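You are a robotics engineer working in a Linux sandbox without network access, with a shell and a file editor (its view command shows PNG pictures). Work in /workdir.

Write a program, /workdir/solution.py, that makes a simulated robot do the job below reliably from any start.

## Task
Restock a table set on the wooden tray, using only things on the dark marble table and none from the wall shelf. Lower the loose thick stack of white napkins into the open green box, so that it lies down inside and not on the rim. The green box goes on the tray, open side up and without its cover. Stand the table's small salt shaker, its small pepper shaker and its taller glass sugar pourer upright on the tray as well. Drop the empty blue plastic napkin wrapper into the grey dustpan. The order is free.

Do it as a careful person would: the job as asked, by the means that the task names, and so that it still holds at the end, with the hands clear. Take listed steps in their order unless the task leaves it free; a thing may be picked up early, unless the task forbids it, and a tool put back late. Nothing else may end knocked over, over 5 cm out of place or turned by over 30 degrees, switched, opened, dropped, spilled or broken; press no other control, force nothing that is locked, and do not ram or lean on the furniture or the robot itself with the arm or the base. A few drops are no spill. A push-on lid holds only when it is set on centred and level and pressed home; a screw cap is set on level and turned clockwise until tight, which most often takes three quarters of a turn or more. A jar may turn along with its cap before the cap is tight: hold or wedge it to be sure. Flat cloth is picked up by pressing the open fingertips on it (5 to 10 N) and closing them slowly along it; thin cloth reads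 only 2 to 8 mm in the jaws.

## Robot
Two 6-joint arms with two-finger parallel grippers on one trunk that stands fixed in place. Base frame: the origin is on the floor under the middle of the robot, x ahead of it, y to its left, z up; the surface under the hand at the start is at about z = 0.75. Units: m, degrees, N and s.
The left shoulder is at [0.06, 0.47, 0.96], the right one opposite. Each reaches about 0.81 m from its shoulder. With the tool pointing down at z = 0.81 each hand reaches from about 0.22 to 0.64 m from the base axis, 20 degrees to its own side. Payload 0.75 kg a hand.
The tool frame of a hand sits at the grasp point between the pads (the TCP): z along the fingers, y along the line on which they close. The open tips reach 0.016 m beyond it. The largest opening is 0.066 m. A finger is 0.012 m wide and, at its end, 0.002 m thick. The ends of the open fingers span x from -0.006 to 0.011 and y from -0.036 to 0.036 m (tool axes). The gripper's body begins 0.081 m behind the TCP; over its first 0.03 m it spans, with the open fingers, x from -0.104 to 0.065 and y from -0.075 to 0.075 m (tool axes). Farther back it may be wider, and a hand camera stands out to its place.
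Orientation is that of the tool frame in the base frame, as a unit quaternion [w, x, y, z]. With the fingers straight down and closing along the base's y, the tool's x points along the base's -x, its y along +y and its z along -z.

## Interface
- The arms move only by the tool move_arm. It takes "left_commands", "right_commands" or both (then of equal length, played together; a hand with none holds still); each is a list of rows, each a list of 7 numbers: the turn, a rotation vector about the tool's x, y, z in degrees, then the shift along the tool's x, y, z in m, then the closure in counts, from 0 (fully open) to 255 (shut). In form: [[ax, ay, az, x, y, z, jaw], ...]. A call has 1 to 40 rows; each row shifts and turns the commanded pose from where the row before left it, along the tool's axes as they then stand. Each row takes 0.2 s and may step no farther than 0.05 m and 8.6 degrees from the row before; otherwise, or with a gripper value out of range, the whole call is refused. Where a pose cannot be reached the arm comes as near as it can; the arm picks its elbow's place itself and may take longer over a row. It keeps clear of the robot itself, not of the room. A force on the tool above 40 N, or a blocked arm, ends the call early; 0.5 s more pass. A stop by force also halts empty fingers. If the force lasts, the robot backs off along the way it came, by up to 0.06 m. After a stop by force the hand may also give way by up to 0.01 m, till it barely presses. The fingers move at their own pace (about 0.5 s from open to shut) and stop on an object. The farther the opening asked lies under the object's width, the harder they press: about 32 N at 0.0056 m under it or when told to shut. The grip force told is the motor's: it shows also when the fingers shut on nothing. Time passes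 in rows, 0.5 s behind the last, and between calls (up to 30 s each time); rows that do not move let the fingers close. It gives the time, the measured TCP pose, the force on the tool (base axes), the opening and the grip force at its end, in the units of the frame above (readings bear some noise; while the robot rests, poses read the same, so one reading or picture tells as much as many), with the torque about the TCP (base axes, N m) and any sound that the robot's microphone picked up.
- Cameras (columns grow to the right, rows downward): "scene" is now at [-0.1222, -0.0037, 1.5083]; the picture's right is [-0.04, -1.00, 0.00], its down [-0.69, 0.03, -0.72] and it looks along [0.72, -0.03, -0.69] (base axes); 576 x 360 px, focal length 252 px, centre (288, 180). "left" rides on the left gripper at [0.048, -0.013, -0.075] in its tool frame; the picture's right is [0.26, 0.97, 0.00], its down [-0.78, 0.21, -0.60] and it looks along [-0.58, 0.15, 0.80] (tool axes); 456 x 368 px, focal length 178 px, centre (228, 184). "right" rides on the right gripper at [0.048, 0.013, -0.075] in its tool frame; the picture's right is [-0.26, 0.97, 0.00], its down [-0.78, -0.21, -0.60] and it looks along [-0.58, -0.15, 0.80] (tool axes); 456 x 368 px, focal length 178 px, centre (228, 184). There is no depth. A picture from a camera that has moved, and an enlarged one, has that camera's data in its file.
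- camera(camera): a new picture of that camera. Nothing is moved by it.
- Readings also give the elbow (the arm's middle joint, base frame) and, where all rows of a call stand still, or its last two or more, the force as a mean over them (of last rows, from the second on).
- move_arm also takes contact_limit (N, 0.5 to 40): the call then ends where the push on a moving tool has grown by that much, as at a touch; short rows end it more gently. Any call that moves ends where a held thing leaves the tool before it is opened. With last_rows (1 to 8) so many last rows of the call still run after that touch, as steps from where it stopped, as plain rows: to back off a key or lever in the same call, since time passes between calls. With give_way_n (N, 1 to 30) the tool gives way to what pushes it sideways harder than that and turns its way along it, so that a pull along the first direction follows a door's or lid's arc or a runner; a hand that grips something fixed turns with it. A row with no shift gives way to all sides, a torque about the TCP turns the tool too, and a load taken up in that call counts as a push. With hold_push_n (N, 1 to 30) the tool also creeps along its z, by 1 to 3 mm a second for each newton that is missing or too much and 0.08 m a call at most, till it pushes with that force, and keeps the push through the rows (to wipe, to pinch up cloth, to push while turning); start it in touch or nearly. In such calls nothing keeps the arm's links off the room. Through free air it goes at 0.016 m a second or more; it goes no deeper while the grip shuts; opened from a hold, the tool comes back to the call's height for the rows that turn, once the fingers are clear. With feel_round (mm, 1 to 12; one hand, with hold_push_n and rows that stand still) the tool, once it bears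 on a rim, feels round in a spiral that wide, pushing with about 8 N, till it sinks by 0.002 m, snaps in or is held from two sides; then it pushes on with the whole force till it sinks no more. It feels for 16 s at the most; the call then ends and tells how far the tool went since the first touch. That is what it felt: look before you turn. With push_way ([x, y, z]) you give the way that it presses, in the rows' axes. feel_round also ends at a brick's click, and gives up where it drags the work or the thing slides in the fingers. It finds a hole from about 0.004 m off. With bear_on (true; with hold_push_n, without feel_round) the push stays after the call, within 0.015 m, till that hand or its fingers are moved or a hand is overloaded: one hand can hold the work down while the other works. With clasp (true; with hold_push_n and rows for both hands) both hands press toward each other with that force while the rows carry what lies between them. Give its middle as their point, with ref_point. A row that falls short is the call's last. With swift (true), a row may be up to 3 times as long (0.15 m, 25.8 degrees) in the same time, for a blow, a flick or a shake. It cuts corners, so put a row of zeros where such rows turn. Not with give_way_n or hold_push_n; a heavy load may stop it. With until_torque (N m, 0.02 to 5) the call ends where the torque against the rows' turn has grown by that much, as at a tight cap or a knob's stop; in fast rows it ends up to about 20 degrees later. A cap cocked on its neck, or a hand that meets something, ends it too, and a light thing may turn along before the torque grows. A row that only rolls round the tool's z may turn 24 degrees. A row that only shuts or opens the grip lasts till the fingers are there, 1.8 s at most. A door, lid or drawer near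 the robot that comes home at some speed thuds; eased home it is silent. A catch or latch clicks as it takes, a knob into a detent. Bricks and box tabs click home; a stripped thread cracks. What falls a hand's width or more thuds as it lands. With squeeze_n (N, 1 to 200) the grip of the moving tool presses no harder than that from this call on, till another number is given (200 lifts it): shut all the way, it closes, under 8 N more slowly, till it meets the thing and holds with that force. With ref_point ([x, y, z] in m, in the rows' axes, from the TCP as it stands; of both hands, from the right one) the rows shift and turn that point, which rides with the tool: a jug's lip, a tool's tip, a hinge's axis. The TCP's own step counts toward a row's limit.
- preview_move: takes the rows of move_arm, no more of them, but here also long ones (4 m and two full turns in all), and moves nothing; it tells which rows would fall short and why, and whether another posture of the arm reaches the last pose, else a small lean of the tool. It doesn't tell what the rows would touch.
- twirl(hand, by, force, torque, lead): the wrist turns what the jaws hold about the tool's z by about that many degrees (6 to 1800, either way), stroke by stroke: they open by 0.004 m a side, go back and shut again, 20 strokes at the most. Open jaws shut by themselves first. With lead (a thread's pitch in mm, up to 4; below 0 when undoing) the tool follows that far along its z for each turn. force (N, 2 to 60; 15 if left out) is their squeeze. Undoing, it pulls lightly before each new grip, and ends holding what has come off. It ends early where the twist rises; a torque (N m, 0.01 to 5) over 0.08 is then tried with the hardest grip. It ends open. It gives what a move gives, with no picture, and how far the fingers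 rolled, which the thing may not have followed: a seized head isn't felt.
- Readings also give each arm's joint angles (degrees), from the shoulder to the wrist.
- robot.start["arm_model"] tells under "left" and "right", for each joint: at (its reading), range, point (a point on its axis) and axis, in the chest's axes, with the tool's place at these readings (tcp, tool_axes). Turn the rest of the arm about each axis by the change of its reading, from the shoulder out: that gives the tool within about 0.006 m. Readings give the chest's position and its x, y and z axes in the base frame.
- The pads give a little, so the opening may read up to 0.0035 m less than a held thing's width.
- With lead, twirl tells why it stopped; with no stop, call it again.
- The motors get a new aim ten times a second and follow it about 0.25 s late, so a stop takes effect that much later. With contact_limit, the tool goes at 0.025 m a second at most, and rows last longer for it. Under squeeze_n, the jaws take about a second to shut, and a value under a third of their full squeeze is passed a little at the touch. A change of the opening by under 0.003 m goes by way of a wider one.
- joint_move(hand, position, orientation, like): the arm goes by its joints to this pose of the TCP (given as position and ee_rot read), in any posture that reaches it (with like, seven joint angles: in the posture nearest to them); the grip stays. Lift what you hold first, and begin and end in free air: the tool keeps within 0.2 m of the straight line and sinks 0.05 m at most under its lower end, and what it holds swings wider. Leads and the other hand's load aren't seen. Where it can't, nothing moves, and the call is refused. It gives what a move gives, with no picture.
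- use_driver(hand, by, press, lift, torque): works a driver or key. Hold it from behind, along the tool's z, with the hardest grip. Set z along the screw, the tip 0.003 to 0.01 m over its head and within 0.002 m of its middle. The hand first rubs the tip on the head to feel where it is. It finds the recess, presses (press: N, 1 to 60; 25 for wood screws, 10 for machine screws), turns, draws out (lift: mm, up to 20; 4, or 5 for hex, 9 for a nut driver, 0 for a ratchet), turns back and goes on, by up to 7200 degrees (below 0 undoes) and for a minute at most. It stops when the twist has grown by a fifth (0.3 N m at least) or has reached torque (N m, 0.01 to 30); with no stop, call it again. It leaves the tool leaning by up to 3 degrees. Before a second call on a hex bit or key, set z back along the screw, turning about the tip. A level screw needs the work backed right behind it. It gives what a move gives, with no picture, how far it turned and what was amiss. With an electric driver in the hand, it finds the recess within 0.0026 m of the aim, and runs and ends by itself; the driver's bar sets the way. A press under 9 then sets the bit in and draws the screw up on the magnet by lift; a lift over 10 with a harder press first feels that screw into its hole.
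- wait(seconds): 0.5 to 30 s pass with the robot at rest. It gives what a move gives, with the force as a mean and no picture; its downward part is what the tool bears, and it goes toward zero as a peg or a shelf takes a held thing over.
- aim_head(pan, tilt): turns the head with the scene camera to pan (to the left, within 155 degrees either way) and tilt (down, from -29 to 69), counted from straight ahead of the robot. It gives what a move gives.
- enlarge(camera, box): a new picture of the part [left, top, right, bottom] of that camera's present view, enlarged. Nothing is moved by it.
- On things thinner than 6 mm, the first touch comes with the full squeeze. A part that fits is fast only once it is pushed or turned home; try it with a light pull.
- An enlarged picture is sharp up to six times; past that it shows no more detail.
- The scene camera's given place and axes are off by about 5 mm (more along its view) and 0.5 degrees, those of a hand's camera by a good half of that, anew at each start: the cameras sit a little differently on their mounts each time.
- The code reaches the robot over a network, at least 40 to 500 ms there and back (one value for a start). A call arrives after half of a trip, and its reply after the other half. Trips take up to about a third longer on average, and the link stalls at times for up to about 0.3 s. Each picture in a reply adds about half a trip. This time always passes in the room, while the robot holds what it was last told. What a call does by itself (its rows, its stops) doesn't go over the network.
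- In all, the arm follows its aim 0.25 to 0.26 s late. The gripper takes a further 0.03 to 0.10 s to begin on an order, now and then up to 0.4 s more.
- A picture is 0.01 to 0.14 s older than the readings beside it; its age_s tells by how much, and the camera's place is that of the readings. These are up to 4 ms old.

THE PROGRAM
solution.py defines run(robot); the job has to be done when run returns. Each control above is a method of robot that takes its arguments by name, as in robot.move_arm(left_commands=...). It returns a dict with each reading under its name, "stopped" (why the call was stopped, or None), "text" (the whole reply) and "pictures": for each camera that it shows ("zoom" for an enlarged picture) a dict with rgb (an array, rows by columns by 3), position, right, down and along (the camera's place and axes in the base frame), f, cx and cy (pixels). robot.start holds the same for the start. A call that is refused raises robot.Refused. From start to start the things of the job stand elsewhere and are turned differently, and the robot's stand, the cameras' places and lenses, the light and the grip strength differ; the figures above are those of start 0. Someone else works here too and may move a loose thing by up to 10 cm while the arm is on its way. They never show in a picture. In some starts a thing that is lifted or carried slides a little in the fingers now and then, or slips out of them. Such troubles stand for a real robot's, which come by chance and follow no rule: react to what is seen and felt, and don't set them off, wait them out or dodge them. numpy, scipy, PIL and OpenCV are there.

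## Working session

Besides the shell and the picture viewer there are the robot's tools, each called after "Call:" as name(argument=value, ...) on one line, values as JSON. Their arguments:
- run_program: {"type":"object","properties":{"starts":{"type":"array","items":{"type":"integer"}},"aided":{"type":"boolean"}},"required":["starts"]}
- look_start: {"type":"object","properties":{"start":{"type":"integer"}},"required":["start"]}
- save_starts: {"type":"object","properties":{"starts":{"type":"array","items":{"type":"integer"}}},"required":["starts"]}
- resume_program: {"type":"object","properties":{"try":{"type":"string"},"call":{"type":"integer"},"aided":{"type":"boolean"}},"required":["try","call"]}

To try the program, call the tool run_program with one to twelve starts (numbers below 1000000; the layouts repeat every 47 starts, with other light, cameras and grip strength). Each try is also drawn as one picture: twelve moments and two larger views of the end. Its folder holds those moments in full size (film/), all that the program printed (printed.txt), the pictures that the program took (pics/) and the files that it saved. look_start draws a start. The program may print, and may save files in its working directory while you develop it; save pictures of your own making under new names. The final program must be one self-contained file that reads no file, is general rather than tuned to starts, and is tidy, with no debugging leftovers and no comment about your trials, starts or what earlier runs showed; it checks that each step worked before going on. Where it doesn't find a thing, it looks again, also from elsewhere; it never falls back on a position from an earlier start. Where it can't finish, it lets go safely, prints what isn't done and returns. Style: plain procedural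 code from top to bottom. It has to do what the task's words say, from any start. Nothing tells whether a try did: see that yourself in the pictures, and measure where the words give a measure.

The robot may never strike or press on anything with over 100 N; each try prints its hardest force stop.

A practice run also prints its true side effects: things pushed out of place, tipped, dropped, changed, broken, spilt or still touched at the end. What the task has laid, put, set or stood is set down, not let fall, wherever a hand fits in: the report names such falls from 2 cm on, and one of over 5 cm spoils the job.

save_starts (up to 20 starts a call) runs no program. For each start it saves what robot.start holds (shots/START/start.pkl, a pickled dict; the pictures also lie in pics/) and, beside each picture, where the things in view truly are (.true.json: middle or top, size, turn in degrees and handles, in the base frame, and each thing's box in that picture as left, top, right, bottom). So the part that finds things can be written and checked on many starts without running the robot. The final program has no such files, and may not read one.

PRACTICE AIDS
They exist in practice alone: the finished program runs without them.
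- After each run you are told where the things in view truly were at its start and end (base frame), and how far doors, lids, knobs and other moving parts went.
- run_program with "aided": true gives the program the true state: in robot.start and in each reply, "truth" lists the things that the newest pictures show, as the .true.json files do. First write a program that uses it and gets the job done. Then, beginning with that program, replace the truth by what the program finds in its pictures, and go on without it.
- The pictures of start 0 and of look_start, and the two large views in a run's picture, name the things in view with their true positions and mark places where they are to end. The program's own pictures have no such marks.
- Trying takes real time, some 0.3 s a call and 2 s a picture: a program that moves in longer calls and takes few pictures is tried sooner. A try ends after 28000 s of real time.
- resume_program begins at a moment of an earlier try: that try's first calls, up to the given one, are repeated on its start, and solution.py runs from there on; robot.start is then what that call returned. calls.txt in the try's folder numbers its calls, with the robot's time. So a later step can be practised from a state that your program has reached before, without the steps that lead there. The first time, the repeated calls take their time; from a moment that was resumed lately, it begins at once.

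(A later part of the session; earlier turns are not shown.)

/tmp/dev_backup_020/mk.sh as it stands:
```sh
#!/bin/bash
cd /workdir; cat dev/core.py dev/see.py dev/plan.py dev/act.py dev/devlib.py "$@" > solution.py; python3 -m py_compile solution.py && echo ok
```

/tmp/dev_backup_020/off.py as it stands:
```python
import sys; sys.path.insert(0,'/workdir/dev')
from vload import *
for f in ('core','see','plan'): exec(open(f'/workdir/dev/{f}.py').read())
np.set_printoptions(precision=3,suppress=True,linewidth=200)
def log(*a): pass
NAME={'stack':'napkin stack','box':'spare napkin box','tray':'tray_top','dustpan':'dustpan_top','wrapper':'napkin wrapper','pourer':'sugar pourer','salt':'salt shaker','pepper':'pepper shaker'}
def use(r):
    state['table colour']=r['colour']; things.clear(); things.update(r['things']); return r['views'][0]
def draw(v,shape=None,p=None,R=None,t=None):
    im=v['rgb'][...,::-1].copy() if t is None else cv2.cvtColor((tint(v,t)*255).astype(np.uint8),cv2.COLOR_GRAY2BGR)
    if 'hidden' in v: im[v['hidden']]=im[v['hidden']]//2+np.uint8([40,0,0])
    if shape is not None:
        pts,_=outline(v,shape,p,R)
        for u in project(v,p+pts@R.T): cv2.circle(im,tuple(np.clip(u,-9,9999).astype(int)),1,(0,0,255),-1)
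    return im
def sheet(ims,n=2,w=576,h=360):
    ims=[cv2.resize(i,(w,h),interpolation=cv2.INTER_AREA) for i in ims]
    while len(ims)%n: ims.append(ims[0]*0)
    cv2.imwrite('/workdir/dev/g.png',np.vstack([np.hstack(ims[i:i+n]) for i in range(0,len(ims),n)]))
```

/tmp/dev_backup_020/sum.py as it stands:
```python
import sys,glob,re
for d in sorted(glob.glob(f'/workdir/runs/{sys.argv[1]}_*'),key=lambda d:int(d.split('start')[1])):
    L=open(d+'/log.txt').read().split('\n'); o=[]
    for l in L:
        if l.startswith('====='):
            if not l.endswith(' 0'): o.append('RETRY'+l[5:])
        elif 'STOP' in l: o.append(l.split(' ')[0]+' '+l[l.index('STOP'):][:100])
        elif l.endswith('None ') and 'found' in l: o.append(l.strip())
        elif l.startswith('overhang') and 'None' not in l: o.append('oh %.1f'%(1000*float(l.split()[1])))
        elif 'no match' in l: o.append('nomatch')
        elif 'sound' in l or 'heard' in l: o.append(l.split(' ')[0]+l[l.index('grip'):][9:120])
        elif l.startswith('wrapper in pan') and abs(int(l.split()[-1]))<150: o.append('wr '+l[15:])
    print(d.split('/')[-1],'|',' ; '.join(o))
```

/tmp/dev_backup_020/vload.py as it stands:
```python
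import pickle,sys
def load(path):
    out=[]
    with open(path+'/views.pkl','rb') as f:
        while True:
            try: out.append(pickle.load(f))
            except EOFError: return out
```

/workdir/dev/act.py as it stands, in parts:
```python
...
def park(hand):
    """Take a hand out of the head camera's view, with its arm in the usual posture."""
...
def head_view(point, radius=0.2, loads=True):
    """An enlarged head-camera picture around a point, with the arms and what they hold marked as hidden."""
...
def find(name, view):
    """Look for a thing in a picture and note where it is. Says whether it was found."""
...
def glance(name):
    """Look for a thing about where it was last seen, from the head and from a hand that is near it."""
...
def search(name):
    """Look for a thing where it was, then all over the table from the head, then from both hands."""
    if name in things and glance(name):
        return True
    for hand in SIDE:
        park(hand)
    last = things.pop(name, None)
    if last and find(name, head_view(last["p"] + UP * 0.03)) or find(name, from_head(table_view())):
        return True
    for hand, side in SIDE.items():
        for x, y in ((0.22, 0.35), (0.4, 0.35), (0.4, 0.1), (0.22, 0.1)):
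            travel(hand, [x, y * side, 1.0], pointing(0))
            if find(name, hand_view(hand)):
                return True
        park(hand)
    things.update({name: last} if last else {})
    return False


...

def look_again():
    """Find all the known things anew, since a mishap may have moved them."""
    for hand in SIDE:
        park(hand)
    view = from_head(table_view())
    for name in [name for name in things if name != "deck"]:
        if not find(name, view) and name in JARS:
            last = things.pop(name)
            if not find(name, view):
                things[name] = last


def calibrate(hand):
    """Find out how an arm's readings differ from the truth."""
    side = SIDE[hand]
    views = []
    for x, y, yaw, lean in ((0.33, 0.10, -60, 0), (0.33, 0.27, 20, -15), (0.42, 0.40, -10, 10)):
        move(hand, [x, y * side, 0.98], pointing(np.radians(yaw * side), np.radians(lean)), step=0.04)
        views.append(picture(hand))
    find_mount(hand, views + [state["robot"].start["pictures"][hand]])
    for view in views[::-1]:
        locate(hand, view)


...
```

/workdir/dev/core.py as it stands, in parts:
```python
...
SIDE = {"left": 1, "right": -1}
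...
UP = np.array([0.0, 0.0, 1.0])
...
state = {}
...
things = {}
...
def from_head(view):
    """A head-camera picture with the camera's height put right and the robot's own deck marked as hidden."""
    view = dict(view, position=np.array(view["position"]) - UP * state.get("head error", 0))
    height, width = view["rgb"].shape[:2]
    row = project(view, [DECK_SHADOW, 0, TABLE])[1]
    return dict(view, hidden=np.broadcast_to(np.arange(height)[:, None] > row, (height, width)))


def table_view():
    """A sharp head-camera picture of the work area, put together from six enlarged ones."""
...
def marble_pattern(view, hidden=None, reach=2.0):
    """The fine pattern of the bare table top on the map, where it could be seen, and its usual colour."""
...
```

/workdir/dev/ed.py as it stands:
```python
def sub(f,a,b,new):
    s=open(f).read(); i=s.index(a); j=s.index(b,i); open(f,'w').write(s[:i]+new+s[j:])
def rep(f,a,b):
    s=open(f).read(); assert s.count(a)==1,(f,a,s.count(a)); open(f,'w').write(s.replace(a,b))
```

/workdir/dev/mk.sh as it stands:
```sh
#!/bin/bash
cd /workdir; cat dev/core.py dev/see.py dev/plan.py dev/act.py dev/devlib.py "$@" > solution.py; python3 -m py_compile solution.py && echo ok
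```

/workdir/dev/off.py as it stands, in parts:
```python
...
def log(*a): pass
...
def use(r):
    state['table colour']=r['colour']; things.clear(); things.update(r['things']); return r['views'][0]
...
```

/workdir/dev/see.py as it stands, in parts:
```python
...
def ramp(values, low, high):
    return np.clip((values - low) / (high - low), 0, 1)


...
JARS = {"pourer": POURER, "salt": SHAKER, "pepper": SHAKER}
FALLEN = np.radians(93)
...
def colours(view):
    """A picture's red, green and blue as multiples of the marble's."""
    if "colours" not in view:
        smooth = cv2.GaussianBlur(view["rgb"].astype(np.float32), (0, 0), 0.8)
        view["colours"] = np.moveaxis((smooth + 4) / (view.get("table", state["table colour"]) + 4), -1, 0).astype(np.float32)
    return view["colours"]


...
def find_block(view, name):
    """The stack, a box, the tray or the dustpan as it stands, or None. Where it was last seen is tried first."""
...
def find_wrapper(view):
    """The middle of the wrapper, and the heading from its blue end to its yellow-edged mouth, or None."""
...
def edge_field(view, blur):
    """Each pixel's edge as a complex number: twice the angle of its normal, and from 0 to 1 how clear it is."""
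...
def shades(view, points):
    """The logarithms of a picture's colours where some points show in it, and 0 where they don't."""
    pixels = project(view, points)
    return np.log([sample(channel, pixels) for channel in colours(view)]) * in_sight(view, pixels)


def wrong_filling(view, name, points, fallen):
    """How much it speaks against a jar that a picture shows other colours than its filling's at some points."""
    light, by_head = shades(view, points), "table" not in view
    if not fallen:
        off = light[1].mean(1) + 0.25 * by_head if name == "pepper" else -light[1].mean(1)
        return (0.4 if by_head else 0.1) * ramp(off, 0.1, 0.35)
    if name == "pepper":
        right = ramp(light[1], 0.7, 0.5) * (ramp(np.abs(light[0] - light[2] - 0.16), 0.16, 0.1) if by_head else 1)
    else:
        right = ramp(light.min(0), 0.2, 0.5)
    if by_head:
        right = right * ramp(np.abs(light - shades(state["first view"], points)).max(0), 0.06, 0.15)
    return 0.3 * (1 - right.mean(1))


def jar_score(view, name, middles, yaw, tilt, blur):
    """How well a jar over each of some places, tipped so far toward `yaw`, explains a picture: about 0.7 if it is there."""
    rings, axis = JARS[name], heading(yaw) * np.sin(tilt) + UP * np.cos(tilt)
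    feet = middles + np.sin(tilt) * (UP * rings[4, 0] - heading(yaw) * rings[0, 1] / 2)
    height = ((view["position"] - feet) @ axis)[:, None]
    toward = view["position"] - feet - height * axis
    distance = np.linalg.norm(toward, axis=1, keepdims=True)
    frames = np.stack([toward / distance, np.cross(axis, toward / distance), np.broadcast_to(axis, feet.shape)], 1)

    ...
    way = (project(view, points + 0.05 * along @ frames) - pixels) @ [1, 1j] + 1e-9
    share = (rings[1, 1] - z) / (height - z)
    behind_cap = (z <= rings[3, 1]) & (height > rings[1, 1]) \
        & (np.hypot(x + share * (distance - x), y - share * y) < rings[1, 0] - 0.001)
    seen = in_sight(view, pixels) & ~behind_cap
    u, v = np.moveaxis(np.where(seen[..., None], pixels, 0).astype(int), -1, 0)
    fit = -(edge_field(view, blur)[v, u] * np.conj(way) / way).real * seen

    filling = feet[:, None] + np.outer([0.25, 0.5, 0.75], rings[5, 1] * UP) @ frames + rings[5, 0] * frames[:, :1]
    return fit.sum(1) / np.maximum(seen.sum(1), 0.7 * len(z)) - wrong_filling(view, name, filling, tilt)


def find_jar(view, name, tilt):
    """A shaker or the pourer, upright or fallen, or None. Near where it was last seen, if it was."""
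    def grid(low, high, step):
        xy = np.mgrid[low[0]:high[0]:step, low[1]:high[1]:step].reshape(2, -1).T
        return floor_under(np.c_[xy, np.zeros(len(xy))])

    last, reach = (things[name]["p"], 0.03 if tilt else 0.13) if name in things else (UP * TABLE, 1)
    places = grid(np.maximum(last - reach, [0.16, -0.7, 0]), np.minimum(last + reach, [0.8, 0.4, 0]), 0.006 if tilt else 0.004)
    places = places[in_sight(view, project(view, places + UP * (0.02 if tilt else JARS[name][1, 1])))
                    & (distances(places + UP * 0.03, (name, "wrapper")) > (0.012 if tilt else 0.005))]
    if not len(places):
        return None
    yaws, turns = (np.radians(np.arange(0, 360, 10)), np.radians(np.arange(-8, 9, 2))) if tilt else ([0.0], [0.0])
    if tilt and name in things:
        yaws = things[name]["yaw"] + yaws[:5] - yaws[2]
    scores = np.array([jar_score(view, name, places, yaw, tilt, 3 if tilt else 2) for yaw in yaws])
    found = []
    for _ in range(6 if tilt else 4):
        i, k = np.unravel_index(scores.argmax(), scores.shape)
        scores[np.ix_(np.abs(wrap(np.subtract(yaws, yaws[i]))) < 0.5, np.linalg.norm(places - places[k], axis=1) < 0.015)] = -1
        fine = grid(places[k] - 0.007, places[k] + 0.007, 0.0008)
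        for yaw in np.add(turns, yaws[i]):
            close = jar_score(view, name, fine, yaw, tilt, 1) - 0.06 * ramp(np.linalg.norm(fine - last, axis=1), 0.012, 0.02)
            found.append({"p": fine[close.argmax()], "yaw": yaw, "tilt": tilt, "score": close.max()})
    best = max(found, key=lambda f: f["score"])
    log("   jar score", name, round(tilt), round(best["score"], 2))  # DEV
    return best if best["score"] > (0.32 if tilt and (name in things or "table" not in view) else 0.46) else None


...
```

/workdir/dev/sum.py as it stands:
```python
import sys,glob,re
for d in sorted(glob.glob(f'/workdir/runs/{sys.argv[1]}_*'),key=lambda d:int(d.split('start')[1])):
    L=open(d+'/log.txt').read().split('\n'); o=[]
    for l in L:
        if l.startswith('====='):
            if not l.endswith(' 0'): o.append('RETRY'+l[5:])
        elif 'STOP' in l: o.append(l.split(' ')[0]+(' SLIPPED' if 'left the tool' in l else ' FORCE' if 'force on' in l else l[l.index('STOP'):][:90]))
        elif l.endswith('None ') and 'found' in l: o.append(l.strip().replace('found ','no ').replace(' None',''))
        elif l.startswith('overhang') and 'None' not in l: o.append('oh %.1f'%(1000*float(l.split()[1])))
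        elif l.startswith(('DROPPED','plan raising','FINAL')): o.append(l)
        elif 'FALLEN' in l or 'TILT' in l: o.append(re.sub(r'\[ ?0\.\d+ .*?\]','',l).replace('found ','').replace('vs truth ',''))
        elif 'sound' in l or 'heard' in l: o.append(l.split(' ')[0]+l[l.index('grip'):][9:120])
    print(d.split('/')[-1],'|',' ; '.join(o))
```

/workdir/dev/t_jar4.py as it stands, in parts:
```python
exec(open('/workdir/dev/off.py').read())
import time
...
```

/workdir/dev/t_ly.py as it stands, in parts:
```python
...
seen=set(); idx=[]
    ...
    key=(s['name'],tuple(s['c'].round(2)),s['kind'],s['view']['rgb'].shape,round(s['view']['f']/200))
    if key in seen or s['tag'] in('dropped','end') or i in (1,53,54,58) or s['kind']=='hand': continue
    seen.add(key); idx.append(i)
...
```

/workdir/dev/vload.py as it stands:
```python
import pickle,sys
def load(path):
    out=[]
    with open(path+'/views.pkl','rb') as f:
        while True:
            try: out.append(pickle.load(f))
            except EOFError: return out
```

```bash
cd /workdir; python3 - <<'E'
exec(open('dev/ed.py').read())
sub('dev/see.py','def wrong_filling','def jar_score','''def wrong_colours(view, name, filling, cap, fallen):
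    """How much the colours at some points of a jar's filling and cap speak against its being there."""
    light, by_head = shades(view, filling), "table" not in view
    if not fallen:
        off = light[1].mean(1) + 0.25 * by_head if name == "pepper" else -light[1].mean(1)
        return (0.4 if by_head else 0.1) * ramp(off, 0.1, 0.35)
    if name == "pepper":
        right = ramp(light[1], 0.7, 0.5) * (ramp(np.abs(light[0] - light[2] - 0.16), 0.16, 0.1) if by_head else 1)
    else:
        right = ramp(light.min(0), 0.2, 0.5)
    if not by_head:
        return 0.3 * (1 - right.mean(1))
    changes = [np.abs(shades(view, part) - shades(state["first view"], part)).max(0) for part in (filling, cap)]
    return 0.3 * (1 - (right * ramp(changes[0], 0.06, 0.15)).mean(1)) + 0.2 * ramp(changes[1].max(1), 0.3, 0.1)


''')
sub('dev/see.py','    filling = feet[:, None]','def find_jar','''    filling = feet[:, None] + np.array([rings[5] * [1, k] for k in (0.25, 0.5, 0.75)]) @ frames[:, ::2]
    cap = feet[:, None] + np.linspace(rings[1], rings[2], 3) @ frames[:, ::2]
    return fit.sum(1) / np.maximum(seen.sum(1), 0.7 * len(z)) - wrong_colours(view, name, filling, cap, tilt)


''')
E
sed -i "s/(1,53,54,58)/(1,53,54,55,58)/" dev/t_ly.py
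OMP_NUM_THREADS=1 timeout 280 python3 dev/t_ly.py | sed 's/np.float[0-9]*//g' | cut -c1-90; grep -B1 "^\[77\]" runs/021_start11/log.txt | cut -c1-120
```

```text
0 pourer head OK  [-4. -3.] yaw 100 (t 12.0) scores [(0.44), (0.16)] false at None 4s
8 pourer head OK  [ 4. -6.] yaw 92 (t 179.0) scores [(0.41), (0.17)] false at None 4s
9 pourer head OK  [ 7. -6.] yaw 92 (t 179.0) scores [(0.39), (0.18)] false at None 4s
11 pourer head OK  [  7. -10.] yaw 86 (t -178.0) scores [(0.39), (0.05)] false at None 3s
15 salt head OK  [ 6. -7.] yaw 202 (t -63.0) scores [(0.59), (0.22)] false at None 4s
19 pourer head OK  [ 3. 11.] yaw 272 (t -11.0) scores [(0.48), (0.25)] false at None 4s
23 salt head OK  [-5.  9.] yaw 218 (t -53.0) scores [(0.5), (0.18)] false at None 4s
31 pepper head OK  [-3.  9.] yaw 176 (t -95.0) scores [(0.55), (0.21)] false at None 3s
40 pepper head OK  [-2.  9.] yaw 188 (t -68.0) scores [(0.55), (0.14)] false at None 2s
64 salt head OK  [-2.  0.] yaw 82 (t -128.0) scores [(0.43), (0.22)] false at None 3s
68 pepper head BAD None yaw None (t 167.0) scores [(0.27), (0.25)] false at None 4s
73 salt head OK  [ 4. -5.] yaw 236 (t -22.0) scores [(0.46), (0.01)] false at None 3s
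78 pepper head OK  [ 7. -7.] yaw 0 (t 89.0) scores [(0.43), (0.19)] false at None 4s
82 pepper head OK  [ 6. -7.] yaw 342 (t 73.0) scores [(0.46), (0.25)] false at None 5s
86 pourer head OK  [ 7. 12.] yaw 180 (t 89.0) scores [(0.59), (0.26)] false at None 4s
87 pourer head OK  [ 8. 11.] yaw 180 (t 89.0) scores [(0.55), (0.18)] false at None 4s
89 salt head OK  [ 2. 11.] yaw 128 (t 37.0) scores [(0.53), (0.16)] false at None 4s
95 pepper head OK  [ 1. 11.] yaw 202 (t 109.0) scores [(0.33), (0.25)] false at None 5s
107 pourer head OK  [-5.  7.] yaw 182 (t 79.0) scores [(0.48), (0.2)] false at None 4s
   jar scores pourer [0.47, 0.46, 0.46]
[77] found pourer head None 
```

```bash
cd /workdir; python3 - <<'E'
exec(open('dev/ed.py').read())
rep('dev/see.py','(0.32 if tilt and','(0.25 if tilt and')
rep('dev/act.py','''    last = things.pop(name, None)
    if last and find(name, head_view(last["p"] + UP * 0.03)) or find(name, from_head(table_view())):
        return True
''','''    if name in things and glance(name):
        return True
    last = things.pop(name, None)
    if find(name, from_head(table_view())):
        return True
''')
sub('dev/act.py','def look_again','def calibrate','''def look_again():
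    """Find all the known things anew, since a mishap may have moved them."""
    for hand in SIDE:
        park(hand)
    view = from_head(table_view())
    jars = {name: things.pop(name) for name in JARS if name in things}
    for name in [*things, *jars]:
        if name != "deck":
            find(name, view)
    things.update({name: jar for name, jar in jars.items() if name not in things})


''')
E
bash dev/mk.sh
```

```text
ok
```

Call:
run_program(starts=[10,11,15,16,17,18,19,20,21,22], aided=true)

```text
start 10: the program ran to its end; ended at 337 s after 198 calls; force stops 0; side effects: none; picture: runs/028_start10/film.png
truly, at the start (base frame, m): napkin stack middle [0.42, 0.23, 0.767]; spare napkin box top [0.341, 0.089, 0.753], turned 61.0 degrees; spare napkin box middle [0.341, 0.089, 0.78], turned 61.0 degrees; tray top [0.617, -0.141, 0.759], turned 84.0 degrees; salt shaker middle [0.331, -0.039, 0.794], turned 72.0 degrees; pepper shaker middle [0.285, -0.291, 0.794], turned -109.0 degrees; sugar pourer middle [0.373, -0.299, 0.817], turned 180.0 degrees; napkin wrapper middle [0.583, 0.471, 0.763]; dustpan top [0.65, 0.24, 0.755], turned 0.0 degrees; wooden tray middle [0.617, -0.141, 0.781], turned 84.0 degrees
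truly, at the end (base frame, m): napkin stack middle [0.602, -0.068, 0.778]; spare napkin box top [0.6, -0.064, 0.762], turned -6.0 degrees; spare napkin box middle [0.6, -0.064, 0.789], turned -6.0 degrees; tray top [0.617, -0.141, 0.759], turned 84.0 degrees; salt shaker middle [0.611, -0.255, 0.803], turned 35.0 degrees; pepper shaker middle [0.549, -0.21, 0.803], turned -89.0 degrees; sugar pourer middle [0.669, -0.224, 0.826], turned -142.0 degrees; napkin wrapper middle [0.658, 0.228, 0.774]; dustpan top [0.65, 0.24, 0.755], turned 0.0 degrees
All done.

start 11: the program ran to its end; ended at 348 s after 198 calls; force stops 0; side effects: none; picture: runs/028_start11/film.png
truly, at the start (base frame, m): napkin stack middle [0.42, 0.23, 0.767]; spare napkin box top [0.352, 0.018, 0.753], turned 54.0 degrees; spare napkin box middle [0.352, 0.018, 0.78], turned 54.0 degrees; tray top [0.632, -0.106, 0.759], turned 100.0 degrees; salt shaker middle [0.28, -0.117, 0.794], turned 180.0 degrees; pepper shaker middle [0.367, -0.169, 0.794], turned -127.0 degrees; sugar pourer middle [0.326, -0.279, 0.817], turned 125.0 degrees; napkin wrapper middle [0.583, 0.471, 0.763]; dustpan top [0.65, 0.24, 0.755], turned 0.0 degrees; wooden tray middle [0.632, -0.106, 0.781], turned 100.0 degrees; dustpan middle [0.612, 0.24, 0.782], turned 0.0 degrees
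truly, at the end (base frame, m): napkin stack middle [0.588, -0.087, 0.778]; spare napkin box top [0.588, -0.084, 0.762], turned 9.0 degrees; spare napkin box middle [0.588, -0.084, 0.789], turned 9.0 degrees; tray top [0.632, -0.106, 0.759], turned 100.0 degrees; salt shaker middle [0.552, -0.003, 0.803], turned -135.0 degrees; pepper shaker middle [0.591, -0.228, 0.803], turned -146.0 degrees; sugar pourer middle [0.693, -0.213, 0.826], turned 66.0 degrees; napkin wrapper middle [0.652, 0.233, 0.77]; dustpan top [0.65, 0.24, 0.755], turned 0.0 degrees
All done.

start 15: the program ran to its end; ended at 419 s after 210 calls; force stops 0; side effects: none; picture: runs/028_start15/film.png
truly, at the start (base frame, m): napkin stack middle [0.42, 0.23, 0.767]; spare napkin box top [0.311, 0.001, 0.753], turned 83.0 degrees; spare napkin box middle [0.311, 0.001, 0.78], turned 83.0 degrees; tray top [0.61, -0.09, 0.759], turned -90.0 degrees; salt shaker middle [0.363, -0.133, 0.794], turned 110.0 degrees; pepper shaker middle [0.379, -0.323, 0.794], turned 98.0 degrees; sugar pourer middle [0.46, -0.43, 0.817], turned -32.0 degrees; napkin wrapper middle [0.583, 0.471, 0.763]; dustpan top [0.609, 0.244, 0.755], turned -174.0 degrees; wooden tray middle [0.61, -0.09, 0.781], turned -90.0 degrees; dustpan middle [0.647, 0.248, 0.782], turned -174.0 degrees
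truly, at the end (base frame, m): napkin stack middle [0.587, -0.028, 0.778]; spare napkin box top [0.585, -0.024, 0.762], turned -1.0 degrees; spare napkin box middle [0.585, -0.024, 0.789], turned -1.0 degrees; tray top [0.61, -0.09, 0.759], turned -90.0 degrees; salt shaker middle [0.617, -0.163, 0.803], turned -15.0 degrees; pepper shaker middle [0.549, -0.202, 0.803], turned 103.0 degrees; sugar pourer middle [0.673, -0.206, 0.826], turned -70.0 degrees; napkin wrapper middle [0.612, 0.239, 0.766]; dustpan top [0.609, 0.244, 0.755], turned -174.0 degrees
All done.

start 16: the program did not end by itself; ended at 9 s after 10 calls; force stops 0; side effects: none; picture: runs/028_start16/film.png
truly, at the start (base frame, m): napkin stack middle [0.32, 0.23, 0.767]; spare napkin box top [0.248, -0.02, 0.753], turned -88.0 degrees; spare napkin box middle [0.248, -0.02, 0.78], turned -88.0 degrees; tray top [0.506, -0.053, 0.759], turned 5.0 degrees; salt shaker middle [0.229, -0.182, 0.794], turned 65.0 degrees; pepper shaker middle [0.221, -0.268, 0.794], turned 112.0 degrees; sugar pourer middle [0.215, -0.357, 0.817], turned 66.0 degrees; napkin wrapper middle [0.483, 0.471, 0.763]; dustpan top [0.55, 0.24, 0.755], turned 0.0 degrees; standing paper napkin middle [0.549, -0.44, 0.84], its own corners [[0.548, -0.408, 0.79], [0.553, -0.472, 0.79], [0.555, -0.482, 0.888], [0.542, -0.398, 0.888]], 8% lying open; full napkin box middle [0.55, -0.44, 0.785], turned -82.0 degrees; boxed napkin stack middle [0.55, -0.44, 0.772]; full napkin box base middle [0.55, -0.44, 0.757], turned -82.0 degrees; dustpan middle [0.512, 0.24, 0.782], turned 0.0 degrees; wooden tray middle [0.506, -0.053, 0.781], turned 5.0 degrees; open paper napkin middle [0.54, -0.68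, 0.751], its own corners [[0.443, -0.568, 0.75], [0.428, -0.777, 0.75], [0.637, -0.792, 0.75], [0.652, -0.583, 0.75]], 100% lying open
truly, at the end (base frame, m): napkin stack middle [0.32, 0.23, 0.767]; spare napkin box top [0.248, -0.02, 0.753], turned -88.0 degrees; spare napkin box middle [0.248, -0.02, 0.78], turned -88.0 degrees; tray top [0.506, -0.053, 0.759], turned 5.0 degrees; salt shaker middle [0.229, -0.182, 0.794], turned 65.0 degrees; pepper shaker middle [0.221, -0.268, 0.794], turned 112.0 degrees; sugar pourer middle [0.215, -0.357, 0.817], turned 66.0 degrees; napkin wrapper middle [0.483, 0.471, 0.763]; dustpan top [0.55, 0.24, 0.755], turned 0.0 degrees; standing paper napkin middle [0.549, -0.44, 0.84], its own corners [[0.548, -0.408, 0.79], [0.553, -0.472, 0.79], [0.555, -0.482, 0.888], [0.542, -0.398, 0.888]], 8% lying open; full napkin box middle [0.55, -0.44, 0.785], turned -82.0 degrees

start 17: the program ran to its end; ended at 366 s after 200 calls; force stops 0; side effects: none; picture: runs/028_start17/film.png
truly, at the start (base frame, m): napkin stack middle [0.32, 0.28, 0.767]; spare napkin box top [0.282, 0.133, 0.753], turned 126.0 degrees; spare napkin box middle [0.282, 0.133, 0.78], turned 126.0 degrees; tray top [0.51, -0.04, 0.759], turned -90.0 degrees; salt shaker middle [0.273, -0.004, 0.794], turned -64.0 degrees; pepper shaker middle [0.275, -0.184, 0.794], turned 69.0 degrees; sugar pourer middle [0.373, -0.361, 0.817], turned 146.0 degrees; napkin wrapper middle [0.483, 0.521, 0.763]; dustpan top [0.585, 0.287, 0.755], turned 1.0 degrees; wooden tray middle [0.51, -0.04, 0.781], turned -90.0 degrees; standing paper napkin middle [0.549, -0.39, 0.84], its own corners [[0.548, -0.358, 0.79], [0.553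, -0.422, 0.79], [0.555, -0.432, 0.888], [0.542, -0.348, 0.888]], 8% lying open
truly, at the end (base frame, m): napkin stack middle [0.51, 0.033, 0.778]; spare napkin box top [0.514, 0.034, 0.762], turned 180.0 degrees; spare napkin box middle [0.514, 0.034, 0.789], turned 180.0 degrees; tray top [0.51, -0.04, 0.759], turned -90.0 degrees; salt shaker middle [0.447, -0.078, 0.803], turned -144.0 degrees; pepper shaker middle [0.491, -0.15, 0.803], turned 127.0 degrees; sugar pourer middle [0.575, -0.094, 0.826], turned -137.0 degrees; napkin wrapper middle [0.597, 0.29, 0.767]; dustpan top [0.585, 0.287, 0.755], turned 1.0 degrees; standing paper napkin middle [0.549, -0.39, 0.84], its own corners [[0.548, -0.358, 0.79], [0.553, -0.422, 0.79], [0.555, -0.432, 0.888], [0.542, -0.348, 0.888]], 8% lying open; full napkin box middle [0.55, -0.39, 0.785], turned -82.0 degrees
All done.

start 18: the program did not end by itself; ended at 10 s after 10 calls; force stops 0; side effects: none; picture: runs/028_start18/film.png
truly, at the start (base frame, m): napkin stack middle [0.42, 0.23, 0.767]; spare napkin box top [0.322, -0.087, 0.753], turned -10.0 degrees; spare napkin box middle [0.322, -0.087, 0.78], turned -10.0 degrees; tray top [0.638, -0.133, 0.759], turned -98.0 degrees; salt shaker middle [0.345, -0.22, 0.794], turned 86.0 degrees; pepper shaker middle [0.403, -0.29, 0.794], turned 171.0 degrees; sugar pourer middle [0.326, -0.333, 0.817], turned 84.0 degrees; napkin wrapper middle [0.583, 0.471, 0.763]; dustpan top [0.65, 0.24, 0.755], turned 0.0 degrees; dustpan middle [0.612, 0.24, 0.782], turned 0.0 degrees; wooden tray middle [0.638, -0.133, 0.781], turned -98.0 degrees
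truly, at the end (base frame, m): napkin stack middle [0.42, 0.23, 0.767]; spare napkin box top [0.322, -0.087, 0.753], turned -10.0 degrees; spare napkin box middle [0.322, -0.087, 0.78], turned -10.0 degrees; tray top [0.638, -0.133, 0.759], turned -98.0 degrees; salt shaker middle [0.345, -0.22, 0.794], turned 86.0 degrees; pepper shaker middle [0.403, -0.29, 0.794], turned 171.0 degrees; sugar pourer middle [0.326, -0.333, 0.817], turned 84.0 degrees; napkin wrapper middle [0.583, 0.471, 0.763]; dustpan top [0.65, 0.24, 0.755], turned 0.0 degrees

start 19: the program ran to its end; ended at 457 s after 204 calls; force stops 1, the hardest at 40 N; side effects: none; picture: runs/028_start19/film.png
truly, at the start (base frame, m): napkin stack middle [0.42, 0.23, 0.767]; spare napkin box top [0.37, -0.02, 0.753], turned -27.0 degrees; spare napkin box middle [0.37, -0.02, 0.78], turned -27.0 degrees; tray top [0.636, -0.095, 0.759], turned 88.0 degrees; salt shaker middle [0.285, -0.168, 0.794], turned 85.0 degrees; pepper shaker middle [0.444, -0.37, 0.794], turned -25.0 degrees; sugar pourer middle [0.36, -0.374, 0.817], turned -3.0 degrees; napkin wrapper middle [0.583, 0.471, 0.763]; dustpan top [0.632, 0.256, 0.755], turned -3.0 degrees; wooden tray middle [0.636, -0.095, 0.781], turned 88.0 degrees; dustpan middle [0.594, 0.258, 0.782], turned -3.0 degrees
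truly, at the end (base frame, m): napkin stack middle [0.612, -0.033, 0.778]; spare napkin box top [0.612, -0.03, 0.762], turned -2.0 degrees; spare napkin box middle [0.612, -0.03, 0.789], turned -2.0 degrees; tray top [0.636, -0.095, 0.759], turned 88.0 degrees; salt shaker middle [0.635, -0.207, 0.803], turned -20.0 degrees; pepper shaker middle [0.568, -0.208, 0.803], turned 3.0 degrees; sugar pourer middle [0.696, -0.179, 0.826], turned 83.0 degrees; napkin wrapper middle [0.638, 0.246, 0.77]; dustpan top [0.632, 0.256, 0.755], turned -3.0 degrees
All done.

start 20: the program ran to its end; ended at 379 s after 228 calls; force stops 0; side effects: none; picture: runs/028_start20/film.png
truly, at the start (base frame, m): napkin stack middle [0.42, 0.23, 0.767]; spare napkin box top [0.348, -0.016, 0.753], turned 70.0 degrees; spare napkin box middle [0.348, -0.016, 0.78], turned 70.0 degrees; tray top [0.61, -0.09, 0.759], turned -90.0 degrees; salt shaker middle [0.293, -0.182, 0.794], turned -3.0 degrees; pepper shaker middle [0.438, -0.141, 0.794], turned 14.0 degrees; sugar pourer middle [0.302, -0.317, 0.817], turned -148.0 degrees; napkin wrapper middle [0.583, 0.471, 0.763]; dustpan top [0.65, 0.24, 0.755], turned 0.0 degrees; dustpan middle [0.612, 0.24, 0.782], turned 0.0 degrees; wooden tray middle [0.61, -0.09, 0.781], turned -90.0 degrees
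truly, at the end (base frame, m): napkin stack middle [0.586, -0.047, 0.778]; spare napkin box top [0.584, -0.044, 0.762], turned 0.0 degrees; spare napkin box middle [0.584, -0.044, 0.789], turned 0.0 degrees; tray top [0.61, -0.09, 0.759], turned -90.0 degrees; salt shaker middle [0.615, -0.165, 0.803], turned -116.0 degrees; pepper shaker middle [0.55, -0.202, 0.803], turned 75.0 degrees; sugar pourer middle [0.681, -0.208, 0.826], turned 126.0 degrees; napkin wrapper middle [0.666, 0.21, 0.767]; dustpan top [0.65, 0.24, 0.755], turned 0.0 degrees
All done.

start 21: the program ran to its end; ended at 389 s after 194 calls; force stops 1, the hardest at 40 N; side effects: none; picture: runs/028_start21/film.png
truly, at the start (base frame, m): napkin stack middle [0.37, 0.28, 0.767]; spare napkin box top [0.272, 0.153, 0.753], turned 86.0 degrees; spare napkin box middle [0.272, 0.153, 0.78], turned 86.0 degrees; tray top [0.56, -0.04, 0.759], turned -90.0 degrees; salt shaker middle [0.266, -0.059, 0.794], turned 67.0 degrees; pepper shaker middle [0.244, -0.27, 0.794], turned -15.0 degrees; sugar pourer middle [0.286, -0.365, 0.817], turned 122.0 degrees; napkin wrapper middle [0.533, 0.521, 0.763]; dustpan top [0.589, 0.287, 0.755], turned 177.0 degrees; dustpan middle [0.627, 0.285, 0.782], turned 177.0 degrees; wooden tray middle [0.56, -0.04, 0.781], turned -90.0 degrees
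truly, at the end (base frame, m): napkin stack middle [0.532, 0.01, 0.778]; spare napkin box top [0.535, 0.007, 0.762], turned -179.0 degrees; spare napkin box middle [0.535, 0.007, 0.789], turned -179.0 degrees; tray top [0.56, -0.04, 0.759], turned -90.0 degrees; salt shaker middle [0.586, -0.153, 0.803], turned 5.0 degrees; pepper shaker middle [0.498, -0.153, 0.803], turned 63.0 degrees; sugar pourer middle [0.628, -0.095, 0.826], turned 41.0 degrees; napkin wrapper middle [0.588, 0.287, 0.767]; dustpan top [0.589, 0.287, 0.755], turned 177.0 degrees
All done.

start 22: the program ran to its end; ended at 404 s after 186 calls; force stops 0; side effects: none; picture: runs/028_start22/film.png
truly, at the start (base frame, m): napkin stack middle [0.37, 0.23, 0.767]; spare napkin box top [0.267, 0.087, 0.753], turned 77.0 degrees; spare napkin box middle [0.267, 0.087, 0.78], turned 77.0 degrees; tray top [0.56, -0.09, 0.759], turned -90.0 degrees; salt shaker middle [0.249, -0.191, 0.794], turned -7.0 degrees; pepper shaker middle [0.322, -0.227, 0.794], turned -76.0 degrees; sugar pourer middle [0.301, -0.309, 0.817], turned -1.0 degrees; napkin wrapper middle [0.533, 0.471, 0.763]; dustpan top [0.6, 0.24, 0.755], turned 0.0 degrees; wooden tray middle [0.56, -0.09, 0.781], turned -90.0 degrees; dustpan middle [0.562, 0.24, 0.782], turned 0.0 degrees
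truly, at the end (base frame, m): napkin stack middle [0.539, -0.017, 0.778]; spare napkin box top [0.538, -0.015, 0.762], turned 0.0 degrees; spare napkin box middle [0.538, -0.015, 0.789], turned 0.0 degrees; tray top [0.56, -0.09, 0.759], turned -90.0 degrees; salt shaker middle [0.565, -0.206, 0.803], turned 23.0 degrees; pepper shaker middle [0.5, -0.166, 0.803], turned -79.0 degrees; sugar pourer middle [0.627, -0.165, 0.826], turned -66.0 degrees; napkin wrapper middle [0.602, 0.231, 0.768]; dustpan top [0.6, 0.24, 0.755], turned 0.0 degrees; standing paper napkin middle [0.599, -0.44, 0.84], its own corners [[0.598, -0.408, 0.79], [0.603, -0.472, 0.79], [0.605, -0.482, 0.888], [0.592, -0.398, 0.888]], 8% lying open
All done.
```

```bash
cd /workdir; tail -12 runs/028_start16/printed.txt | cut -c1-200; tail -4 runs/028_start16/log.txt; tail -3 runs/028_start18/printed.txt | cut -c1-200;  tail -4 runs/028_start18/log.txt; ls runs/028_start16; python3 dev/sum.py 028 | cut -c1-700
```

```text
[10] found stack head [0.324 0.231 0.75 ] 6 s=0.94 vs truth [4. 1.]
[10] found box head [ 0.249 -0.019  0.75 ] 1 s=1.00 vs truth [1. 1.] -0.7
[10] found cream box head [ 0.551 -0.439  0.75 ] 7 s=0.81 
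[10] found wrapper head [0.483 0.479 0.75 ] 100 s=1.00 vs truth [-0.  8.]
[10] found stack head [0.421 0.241 0.75 ] 7 s=0.98 vs truth [ 1. 11.]
[10] found box head [ 0.324 -0.077  0.75 ] -10 s=1.00 vs truth [ 2. 10.] 0.3
[10] found cream box head [ 0.654 -0.428  0.75 ] 8 s=0.73 
[10] found wrapper head [0.579 0.489 0.75 ] 100 s=1.00 vs truth [-4. 18.]
calls.txt
film
film.png
log.txt
pics
printed.txt
solution.py
028_start10 | oh -7.2 ; FINAL ; oh -2.9
028_start11 | oh -6.9 ; FINAL ; oh -6.1
028_start15 | [101] SLIPPED ; RETRY pepper 1 ; oh -6.4 ; FINAL ; oh -3.3
028_start16 | 
028_start17 | [95] no pepper hand ; oh -5.9 ; FINAL ; oh -6.2
028_start18 | 
028_start19 | [62] FORCE ; [127] no stack head ; [143] no box head ; [143] no box hand ; [145] no box head ; [161] no box head ; oh -9.9 ; [166] no box head ; FINAL ; oh -1.2
028_start20 | RETRY wrapper 1 ; [120] no pepper hand ; oh -6.6 ; FINAL ; oh -1.7
028_start21 | [61] FORCE ; oh -6.3 ; FINAL ; oh -3.2
028_start22 | oh -6.5 ; FINAL ; oh -4.8
```

```bash
cd /workdir; cat runs/028_start16/printed.txt | head; tail -3 runs/028_start16/calls.txt; free -m; cat /sys/fs/cgroup/memory.max /sys/fs/cgroup/memory.events 2>/dev/null; cat > /tmp/a.py <<'E'
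exec(open('/workdir/dev/off.py').read())
import resource,time,tracemalloc
r=[r for r in load('runs/028_start22') if r['tag']=='survey'][0]; v=use(r); state['first view']=v
for k in JARS: things.pop(k)
tracemalloc.start()
for f in (lambda:colours(v),lambda:edge_field(v,2),lambda:find_jar(v,'pourer',0),lambda:find_jar(v,'salt',FALLEN),lambda:marble_pattern(v),lambda:find_block(v,'tray'),lambda:find_wrapper(v)):
    tracemalloc.reset_peak(); t=time.time(); f(); print([x>>20 for x in tracemalloc.get_traced_memory()],round(time.time()-t,1))
print(v['rgb'].shape)
E
python3 /tmp/a.py; for s in 19 21; do grep -B4 -A6 "STOP" runs/028_start$s/log.txt | grep -v "^locate\|jar score" | cut -c1-175; echo; done
```

```text
8 8.4 s enlarge
9 8.7 s enlarge
10 9.0 s enlarge
               total        used        free      shared  buff/cache   available
Mem:            3984         351        3432          13         427        3633
Swap:              0           0           0
[48, 144] 0.1
[80, 272] 0.3
[112, 568] 1.0
[144, 479] 9.1
[144, 246] 0.3
[160, 192] 0.1
[192, 244] 0.1
(1619, 2591, 3)
[58] t=155.3 r p=[ 0.6976 -0.1703  0.9125] err=[ -0.5  -0.9 -13.7] rot=0.7 F=[32. 10. -7.] open=0.0515 grip=28.0 
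[59] t=157.1 r p=[ 0.6956 -0.17    0.9109] err=[ -2.5  -0.6 -15.4] rot=1.5 F=[  5.   1. -17.] open=0.0515 grip=28.4 
[60] t=158.8 r p=[ 0.6986 -0.1693  0.9155] err=[  0.5   0.1 -10.7] rot=0.5 F=[ 22.   8. -18.] open=0.0515 grip=28.0 
[61] t=160.2 r p=[ 0.6954 -0.1691  0.9141] err=[ -2.7   0.3 -12.1] rot=1.4 F=[ 21.   9. -22.] open=0.0515 grip=28.4 
[62] t=162.1 r p=[ 0.6978 -0.1699  0.9183] err=[-0.3 -0.5 -7.9] rot=0.7 F=[-2. -1. -2.] open=0.0515 grip=28.5 STOP stopped in row 2 (right hand): the force on the tool passed 
[63] t=165.2 r p=[ 0.6994 -0.1688  0.8818] err=[1.3 0.6 3.6] rot=0.6 F=[3. 0. 7.] open=0.0515 grip=28.6 
[64] t=167.6 r p=[ 0.6986 -0.1689  0.8768] jaws F=[ 0. -0.  6.] open=0.0662 grip=0.1 
[65] t=170.5 r p=[ 0.6687 -0.1936  0.9511] err=[-0.6 -0.3 -7.2] rot=1.1 F=[25. 10. -3.] open=0.0662 grip=0.0 
[67] found tray head [ 0.635 -0.093  0.75 ] -2 s=0.88 vs truth [-1.  2.] -0.3

[58] found tray head [ 0.563 -0.046  0.75 ] -1 s=0.96 vs truth [ 3. -6.] -0.6
[59] t=136.8 r p=[ 0.6264 -0.1023  0.9105] err=[ -2.1  -0.2 -16.7] rot=1.3 F=[28. 20. -6.] open=0.053 grip=32.0 
[60] t=138.2 r p=[ 0.6298 -0.1045  0.9174] err=[ 1.2 -2.5 -9.8] rot=1.2 F=[  6.   4. -15.] open=0.053 grip=32.5 
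[61] t=139.7 r p=[ 0.6273 -0.1052  0.9124] err=[ -1.2  -3.2 -14.8] rot=1.7 F=[-24. -15.  -6.] open=0.053 grip=31.8 STOP stopped in row 1 (right hand): the force on the tool pa
[62] t=142.1 r p=[ 0.6302 -0.0999  0.8823] err=[1.7 2.1 3.1] rot=0.3 F=[7. 5. 7.] open=0.0531 grip=32.0 
[63] t=144.4 r p=[ 0.6303 -0.0993  0.882 ] jaws F=[ 0. -0.  4.] open=0.0658 grip=0.0 
[64] t=146.8 r p=[ 0.603  -0.1163  0.9592] err=[-1.3 -0.1 -7.3] rot=0.7 F=[22. 14. -2.] open=0.0658 grip=0.0 
[66] found tray head [ 0.563 -0.046  0.75 ] -1 s=0.91 vs truth [ 3. -6.] -0.6
```

```bash
cd /workdir; dmesg 2>/dev/null | tail -3; grep -h "^plan pourer" runs/028*/log.txt | tr '\n' ' '; echo; python3 - <<'E'
import glob,re
exec(open('/workdir/dev/off.py').read())
for d in sorted(glob.glob('runs/028*/log.txt')+glob.glob('runs/020*/log.txt')):
    L=open(d).read().split('\n'); sec=''; worst={}
    for l in L:
        if l.startswith('====='): sec=l.split()[1]
        m=re.search(r'err=\[(.*?)\].*F=\[(.*?)\]',l)
        if m and sec:
            e=np.linalg.norm(np.array(m[1].split(),float)); F=np.linalg.norm(np.array(m[2].split(),float)); w=worst.setdefault(sec,[0,0]); w[0]=max(w[0],e); w[1]=max(w[1],F)
    print(d.split('/')[1],{k:(round(a),round(b)) for k,(a,b) in worst.items()})
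E
grep -B12 -A3 "RETRY\|===== wrapper 1" runs/028_start20/log.txt | grep -v "^locate\|jar score" | cut -c1-150
```

```text
plan pourer 2.9 [ 40.  -32.4   6.1] plan pourer 4.1 [50.  95.1 37. ] plan pourer 2.8 [40.  65.1 23.5] plan pourer 2.7 [ 30.  -42.1  35. ] plan pourer 4.6 [ 50.  -42.1  40.1] plan pourer 3.4 [ 40.  109.2  24.2] plan pourer 4.1 [ 40.  114.4  32.9] plan pourer 3.3 [ 40.  109.6  43.8] 
020_start0 {'wrapper': (8, 32), 'pourer': (5, 13), 'salt': (25, 30), 'pepper': (9, 25), 'stack': (14, 29), 'box': (16, 35)}
020_start1 {'wrapper': (6, 29), 'pourer': (8, 20), 'salt': (8, 18), 'pepper': (5, 15), 'stack': (8, 22), 'box': (9, 31)}
020_start2 {'wrapper': (9, 34), 'pourer': (3, 15), 'salt': (6, 16), 'pepper': (8, 18), 'stack': (8, 19), 'box': (8, 28)}
020_start3 {'wrapper': (6, 23), 'pourer': (9, 26), 'salt': (5, 18), 'pepper': (5, 16), 'stack': (7, 16), 'box': (8, 24)}
020_start4 {'wrapper': (9, 29), 'pourer': (15, 20), 'salt': (9, 17), 'pepper': (8, 18), 'stack': (9, 26), 'box': (16, 26)}
020_start6 {'wrapper': (6, 24), 'pourer': (7, 32), 'salt': (200, 17), 'pepper': (5, 18), 'stack': (6, 15), 'box': (14, 19)}
020_start8 {'wrapper': (6, 30), 'pourer': (6, 25), 'salt': (13, 22), 'pepper': (12, 29), 'stack': (5, 16), 'box': (13, 33)}
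020_start9 {'wrapper': (9, 33), 'pourer': (10, 25), 'salt': (10, 17), 'pepper': (11, 23), 'stack': (10, 27), 'box': (11, 31)}
028_start10 {'wrapper': (10, 31), 'pourer': (6, 21), 'salt': (7, 22), 'pepper': (10, 23), 'stack': (6, 18), 'box': (11, 25)}
028_start11 {'wrapper': (8, 25), 'pourer': (8, 27), 'salt': (17, 33), 'pepper': (14, 27), 'stack': (10, 30), 'box': (15, 20)}
028_start15 {'wrapper': (4, 34), 'pourer': (11, 25), 'salt': (9, 27), 'pepper': (170, 21), 'stack': (6, 17), 'box': (13, 29)}
028_start16 {}
028_start17 {'wrapper': (10, 27), 'pourer': (8, 25), 'salt': (10, 21), 'pepper': (13, 15), 'stack': (6, 19), 'box': (13, 26)}
028_start18 {}
028_start19 {'wrapper': (13, 31), 'pourer': (16, 34), 'salt': (7, 23), 'pepper': (9, 16), 'stack': (8, 18), 'box': (11, 29)}
028_start20 {'wrapper': (8, 30), 'pourer': (9, 31), 'salt': (19, 21), 'pepper': (10, 21), 'stack': (9, 26), 'box': (14, 31)}
028_start21 {'wrapper': (6, 25), 'pourer': (17, 35), 'salt': (9, 25), 'pepper': (8, 27), 'stack': (4, 16), 'box': (8, 26)}
028_start22 {'wrapper': (11, 32), 'pourer': (4, 22), 'salt': (4, 15), 'pepper': (6, 20), 'stack': (5, 16), 'box': (9, 26)}
[46] found tray head [ 0.607 -0.081  0.75 ] -0 s=0.94 vs truth [-3.  9.] -0.3
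[46] found dustpan head [0.648 0.254 0.75 ] -0 s=0.84 vs truth [-2. 14.] -0.1
[46] found stack head [0.417 0.239 0.75 ] 6 s=0.98 vs truth [-3.  9.]
[46] found box head [ 0.344 -0.008  0.75 ] -20 s=1.00 vs truth [-4.  8.] 0.1
[46] found cream box head [ 0.644 -0.431  0.75 ] 7 s=0.68 
[46] found wrapper head [0.555 0.482 0.75 ] 97 s=1.00 vs truth [-8. 13.]
[46] found pourer head [ 0.297 -0.309  0.75 ] 0 s=0.64 vs truth [-5.  8.]
[46] found salt head [ 0.287 -0.174  0.75 ] 0 s=0.63 vs truth [-6.  8.]
[46] found pepper head [ 0.433 -0.133  0.75 ] 0 s=0.60 vs truth [-5.  8.]
===== wrapper 1
[47] t=90.0 l p=[0.5572 0.4262 0.8618] err=[-0.1 -0.4 -6.2] rot=0.7 F=[-19.   3.  -1.] open=0.0662 grip=0.1 
[49] found wrapper head [0.556 0.481 0.75 ] 97 s=1.00 vs truth [-7. 12.]
```

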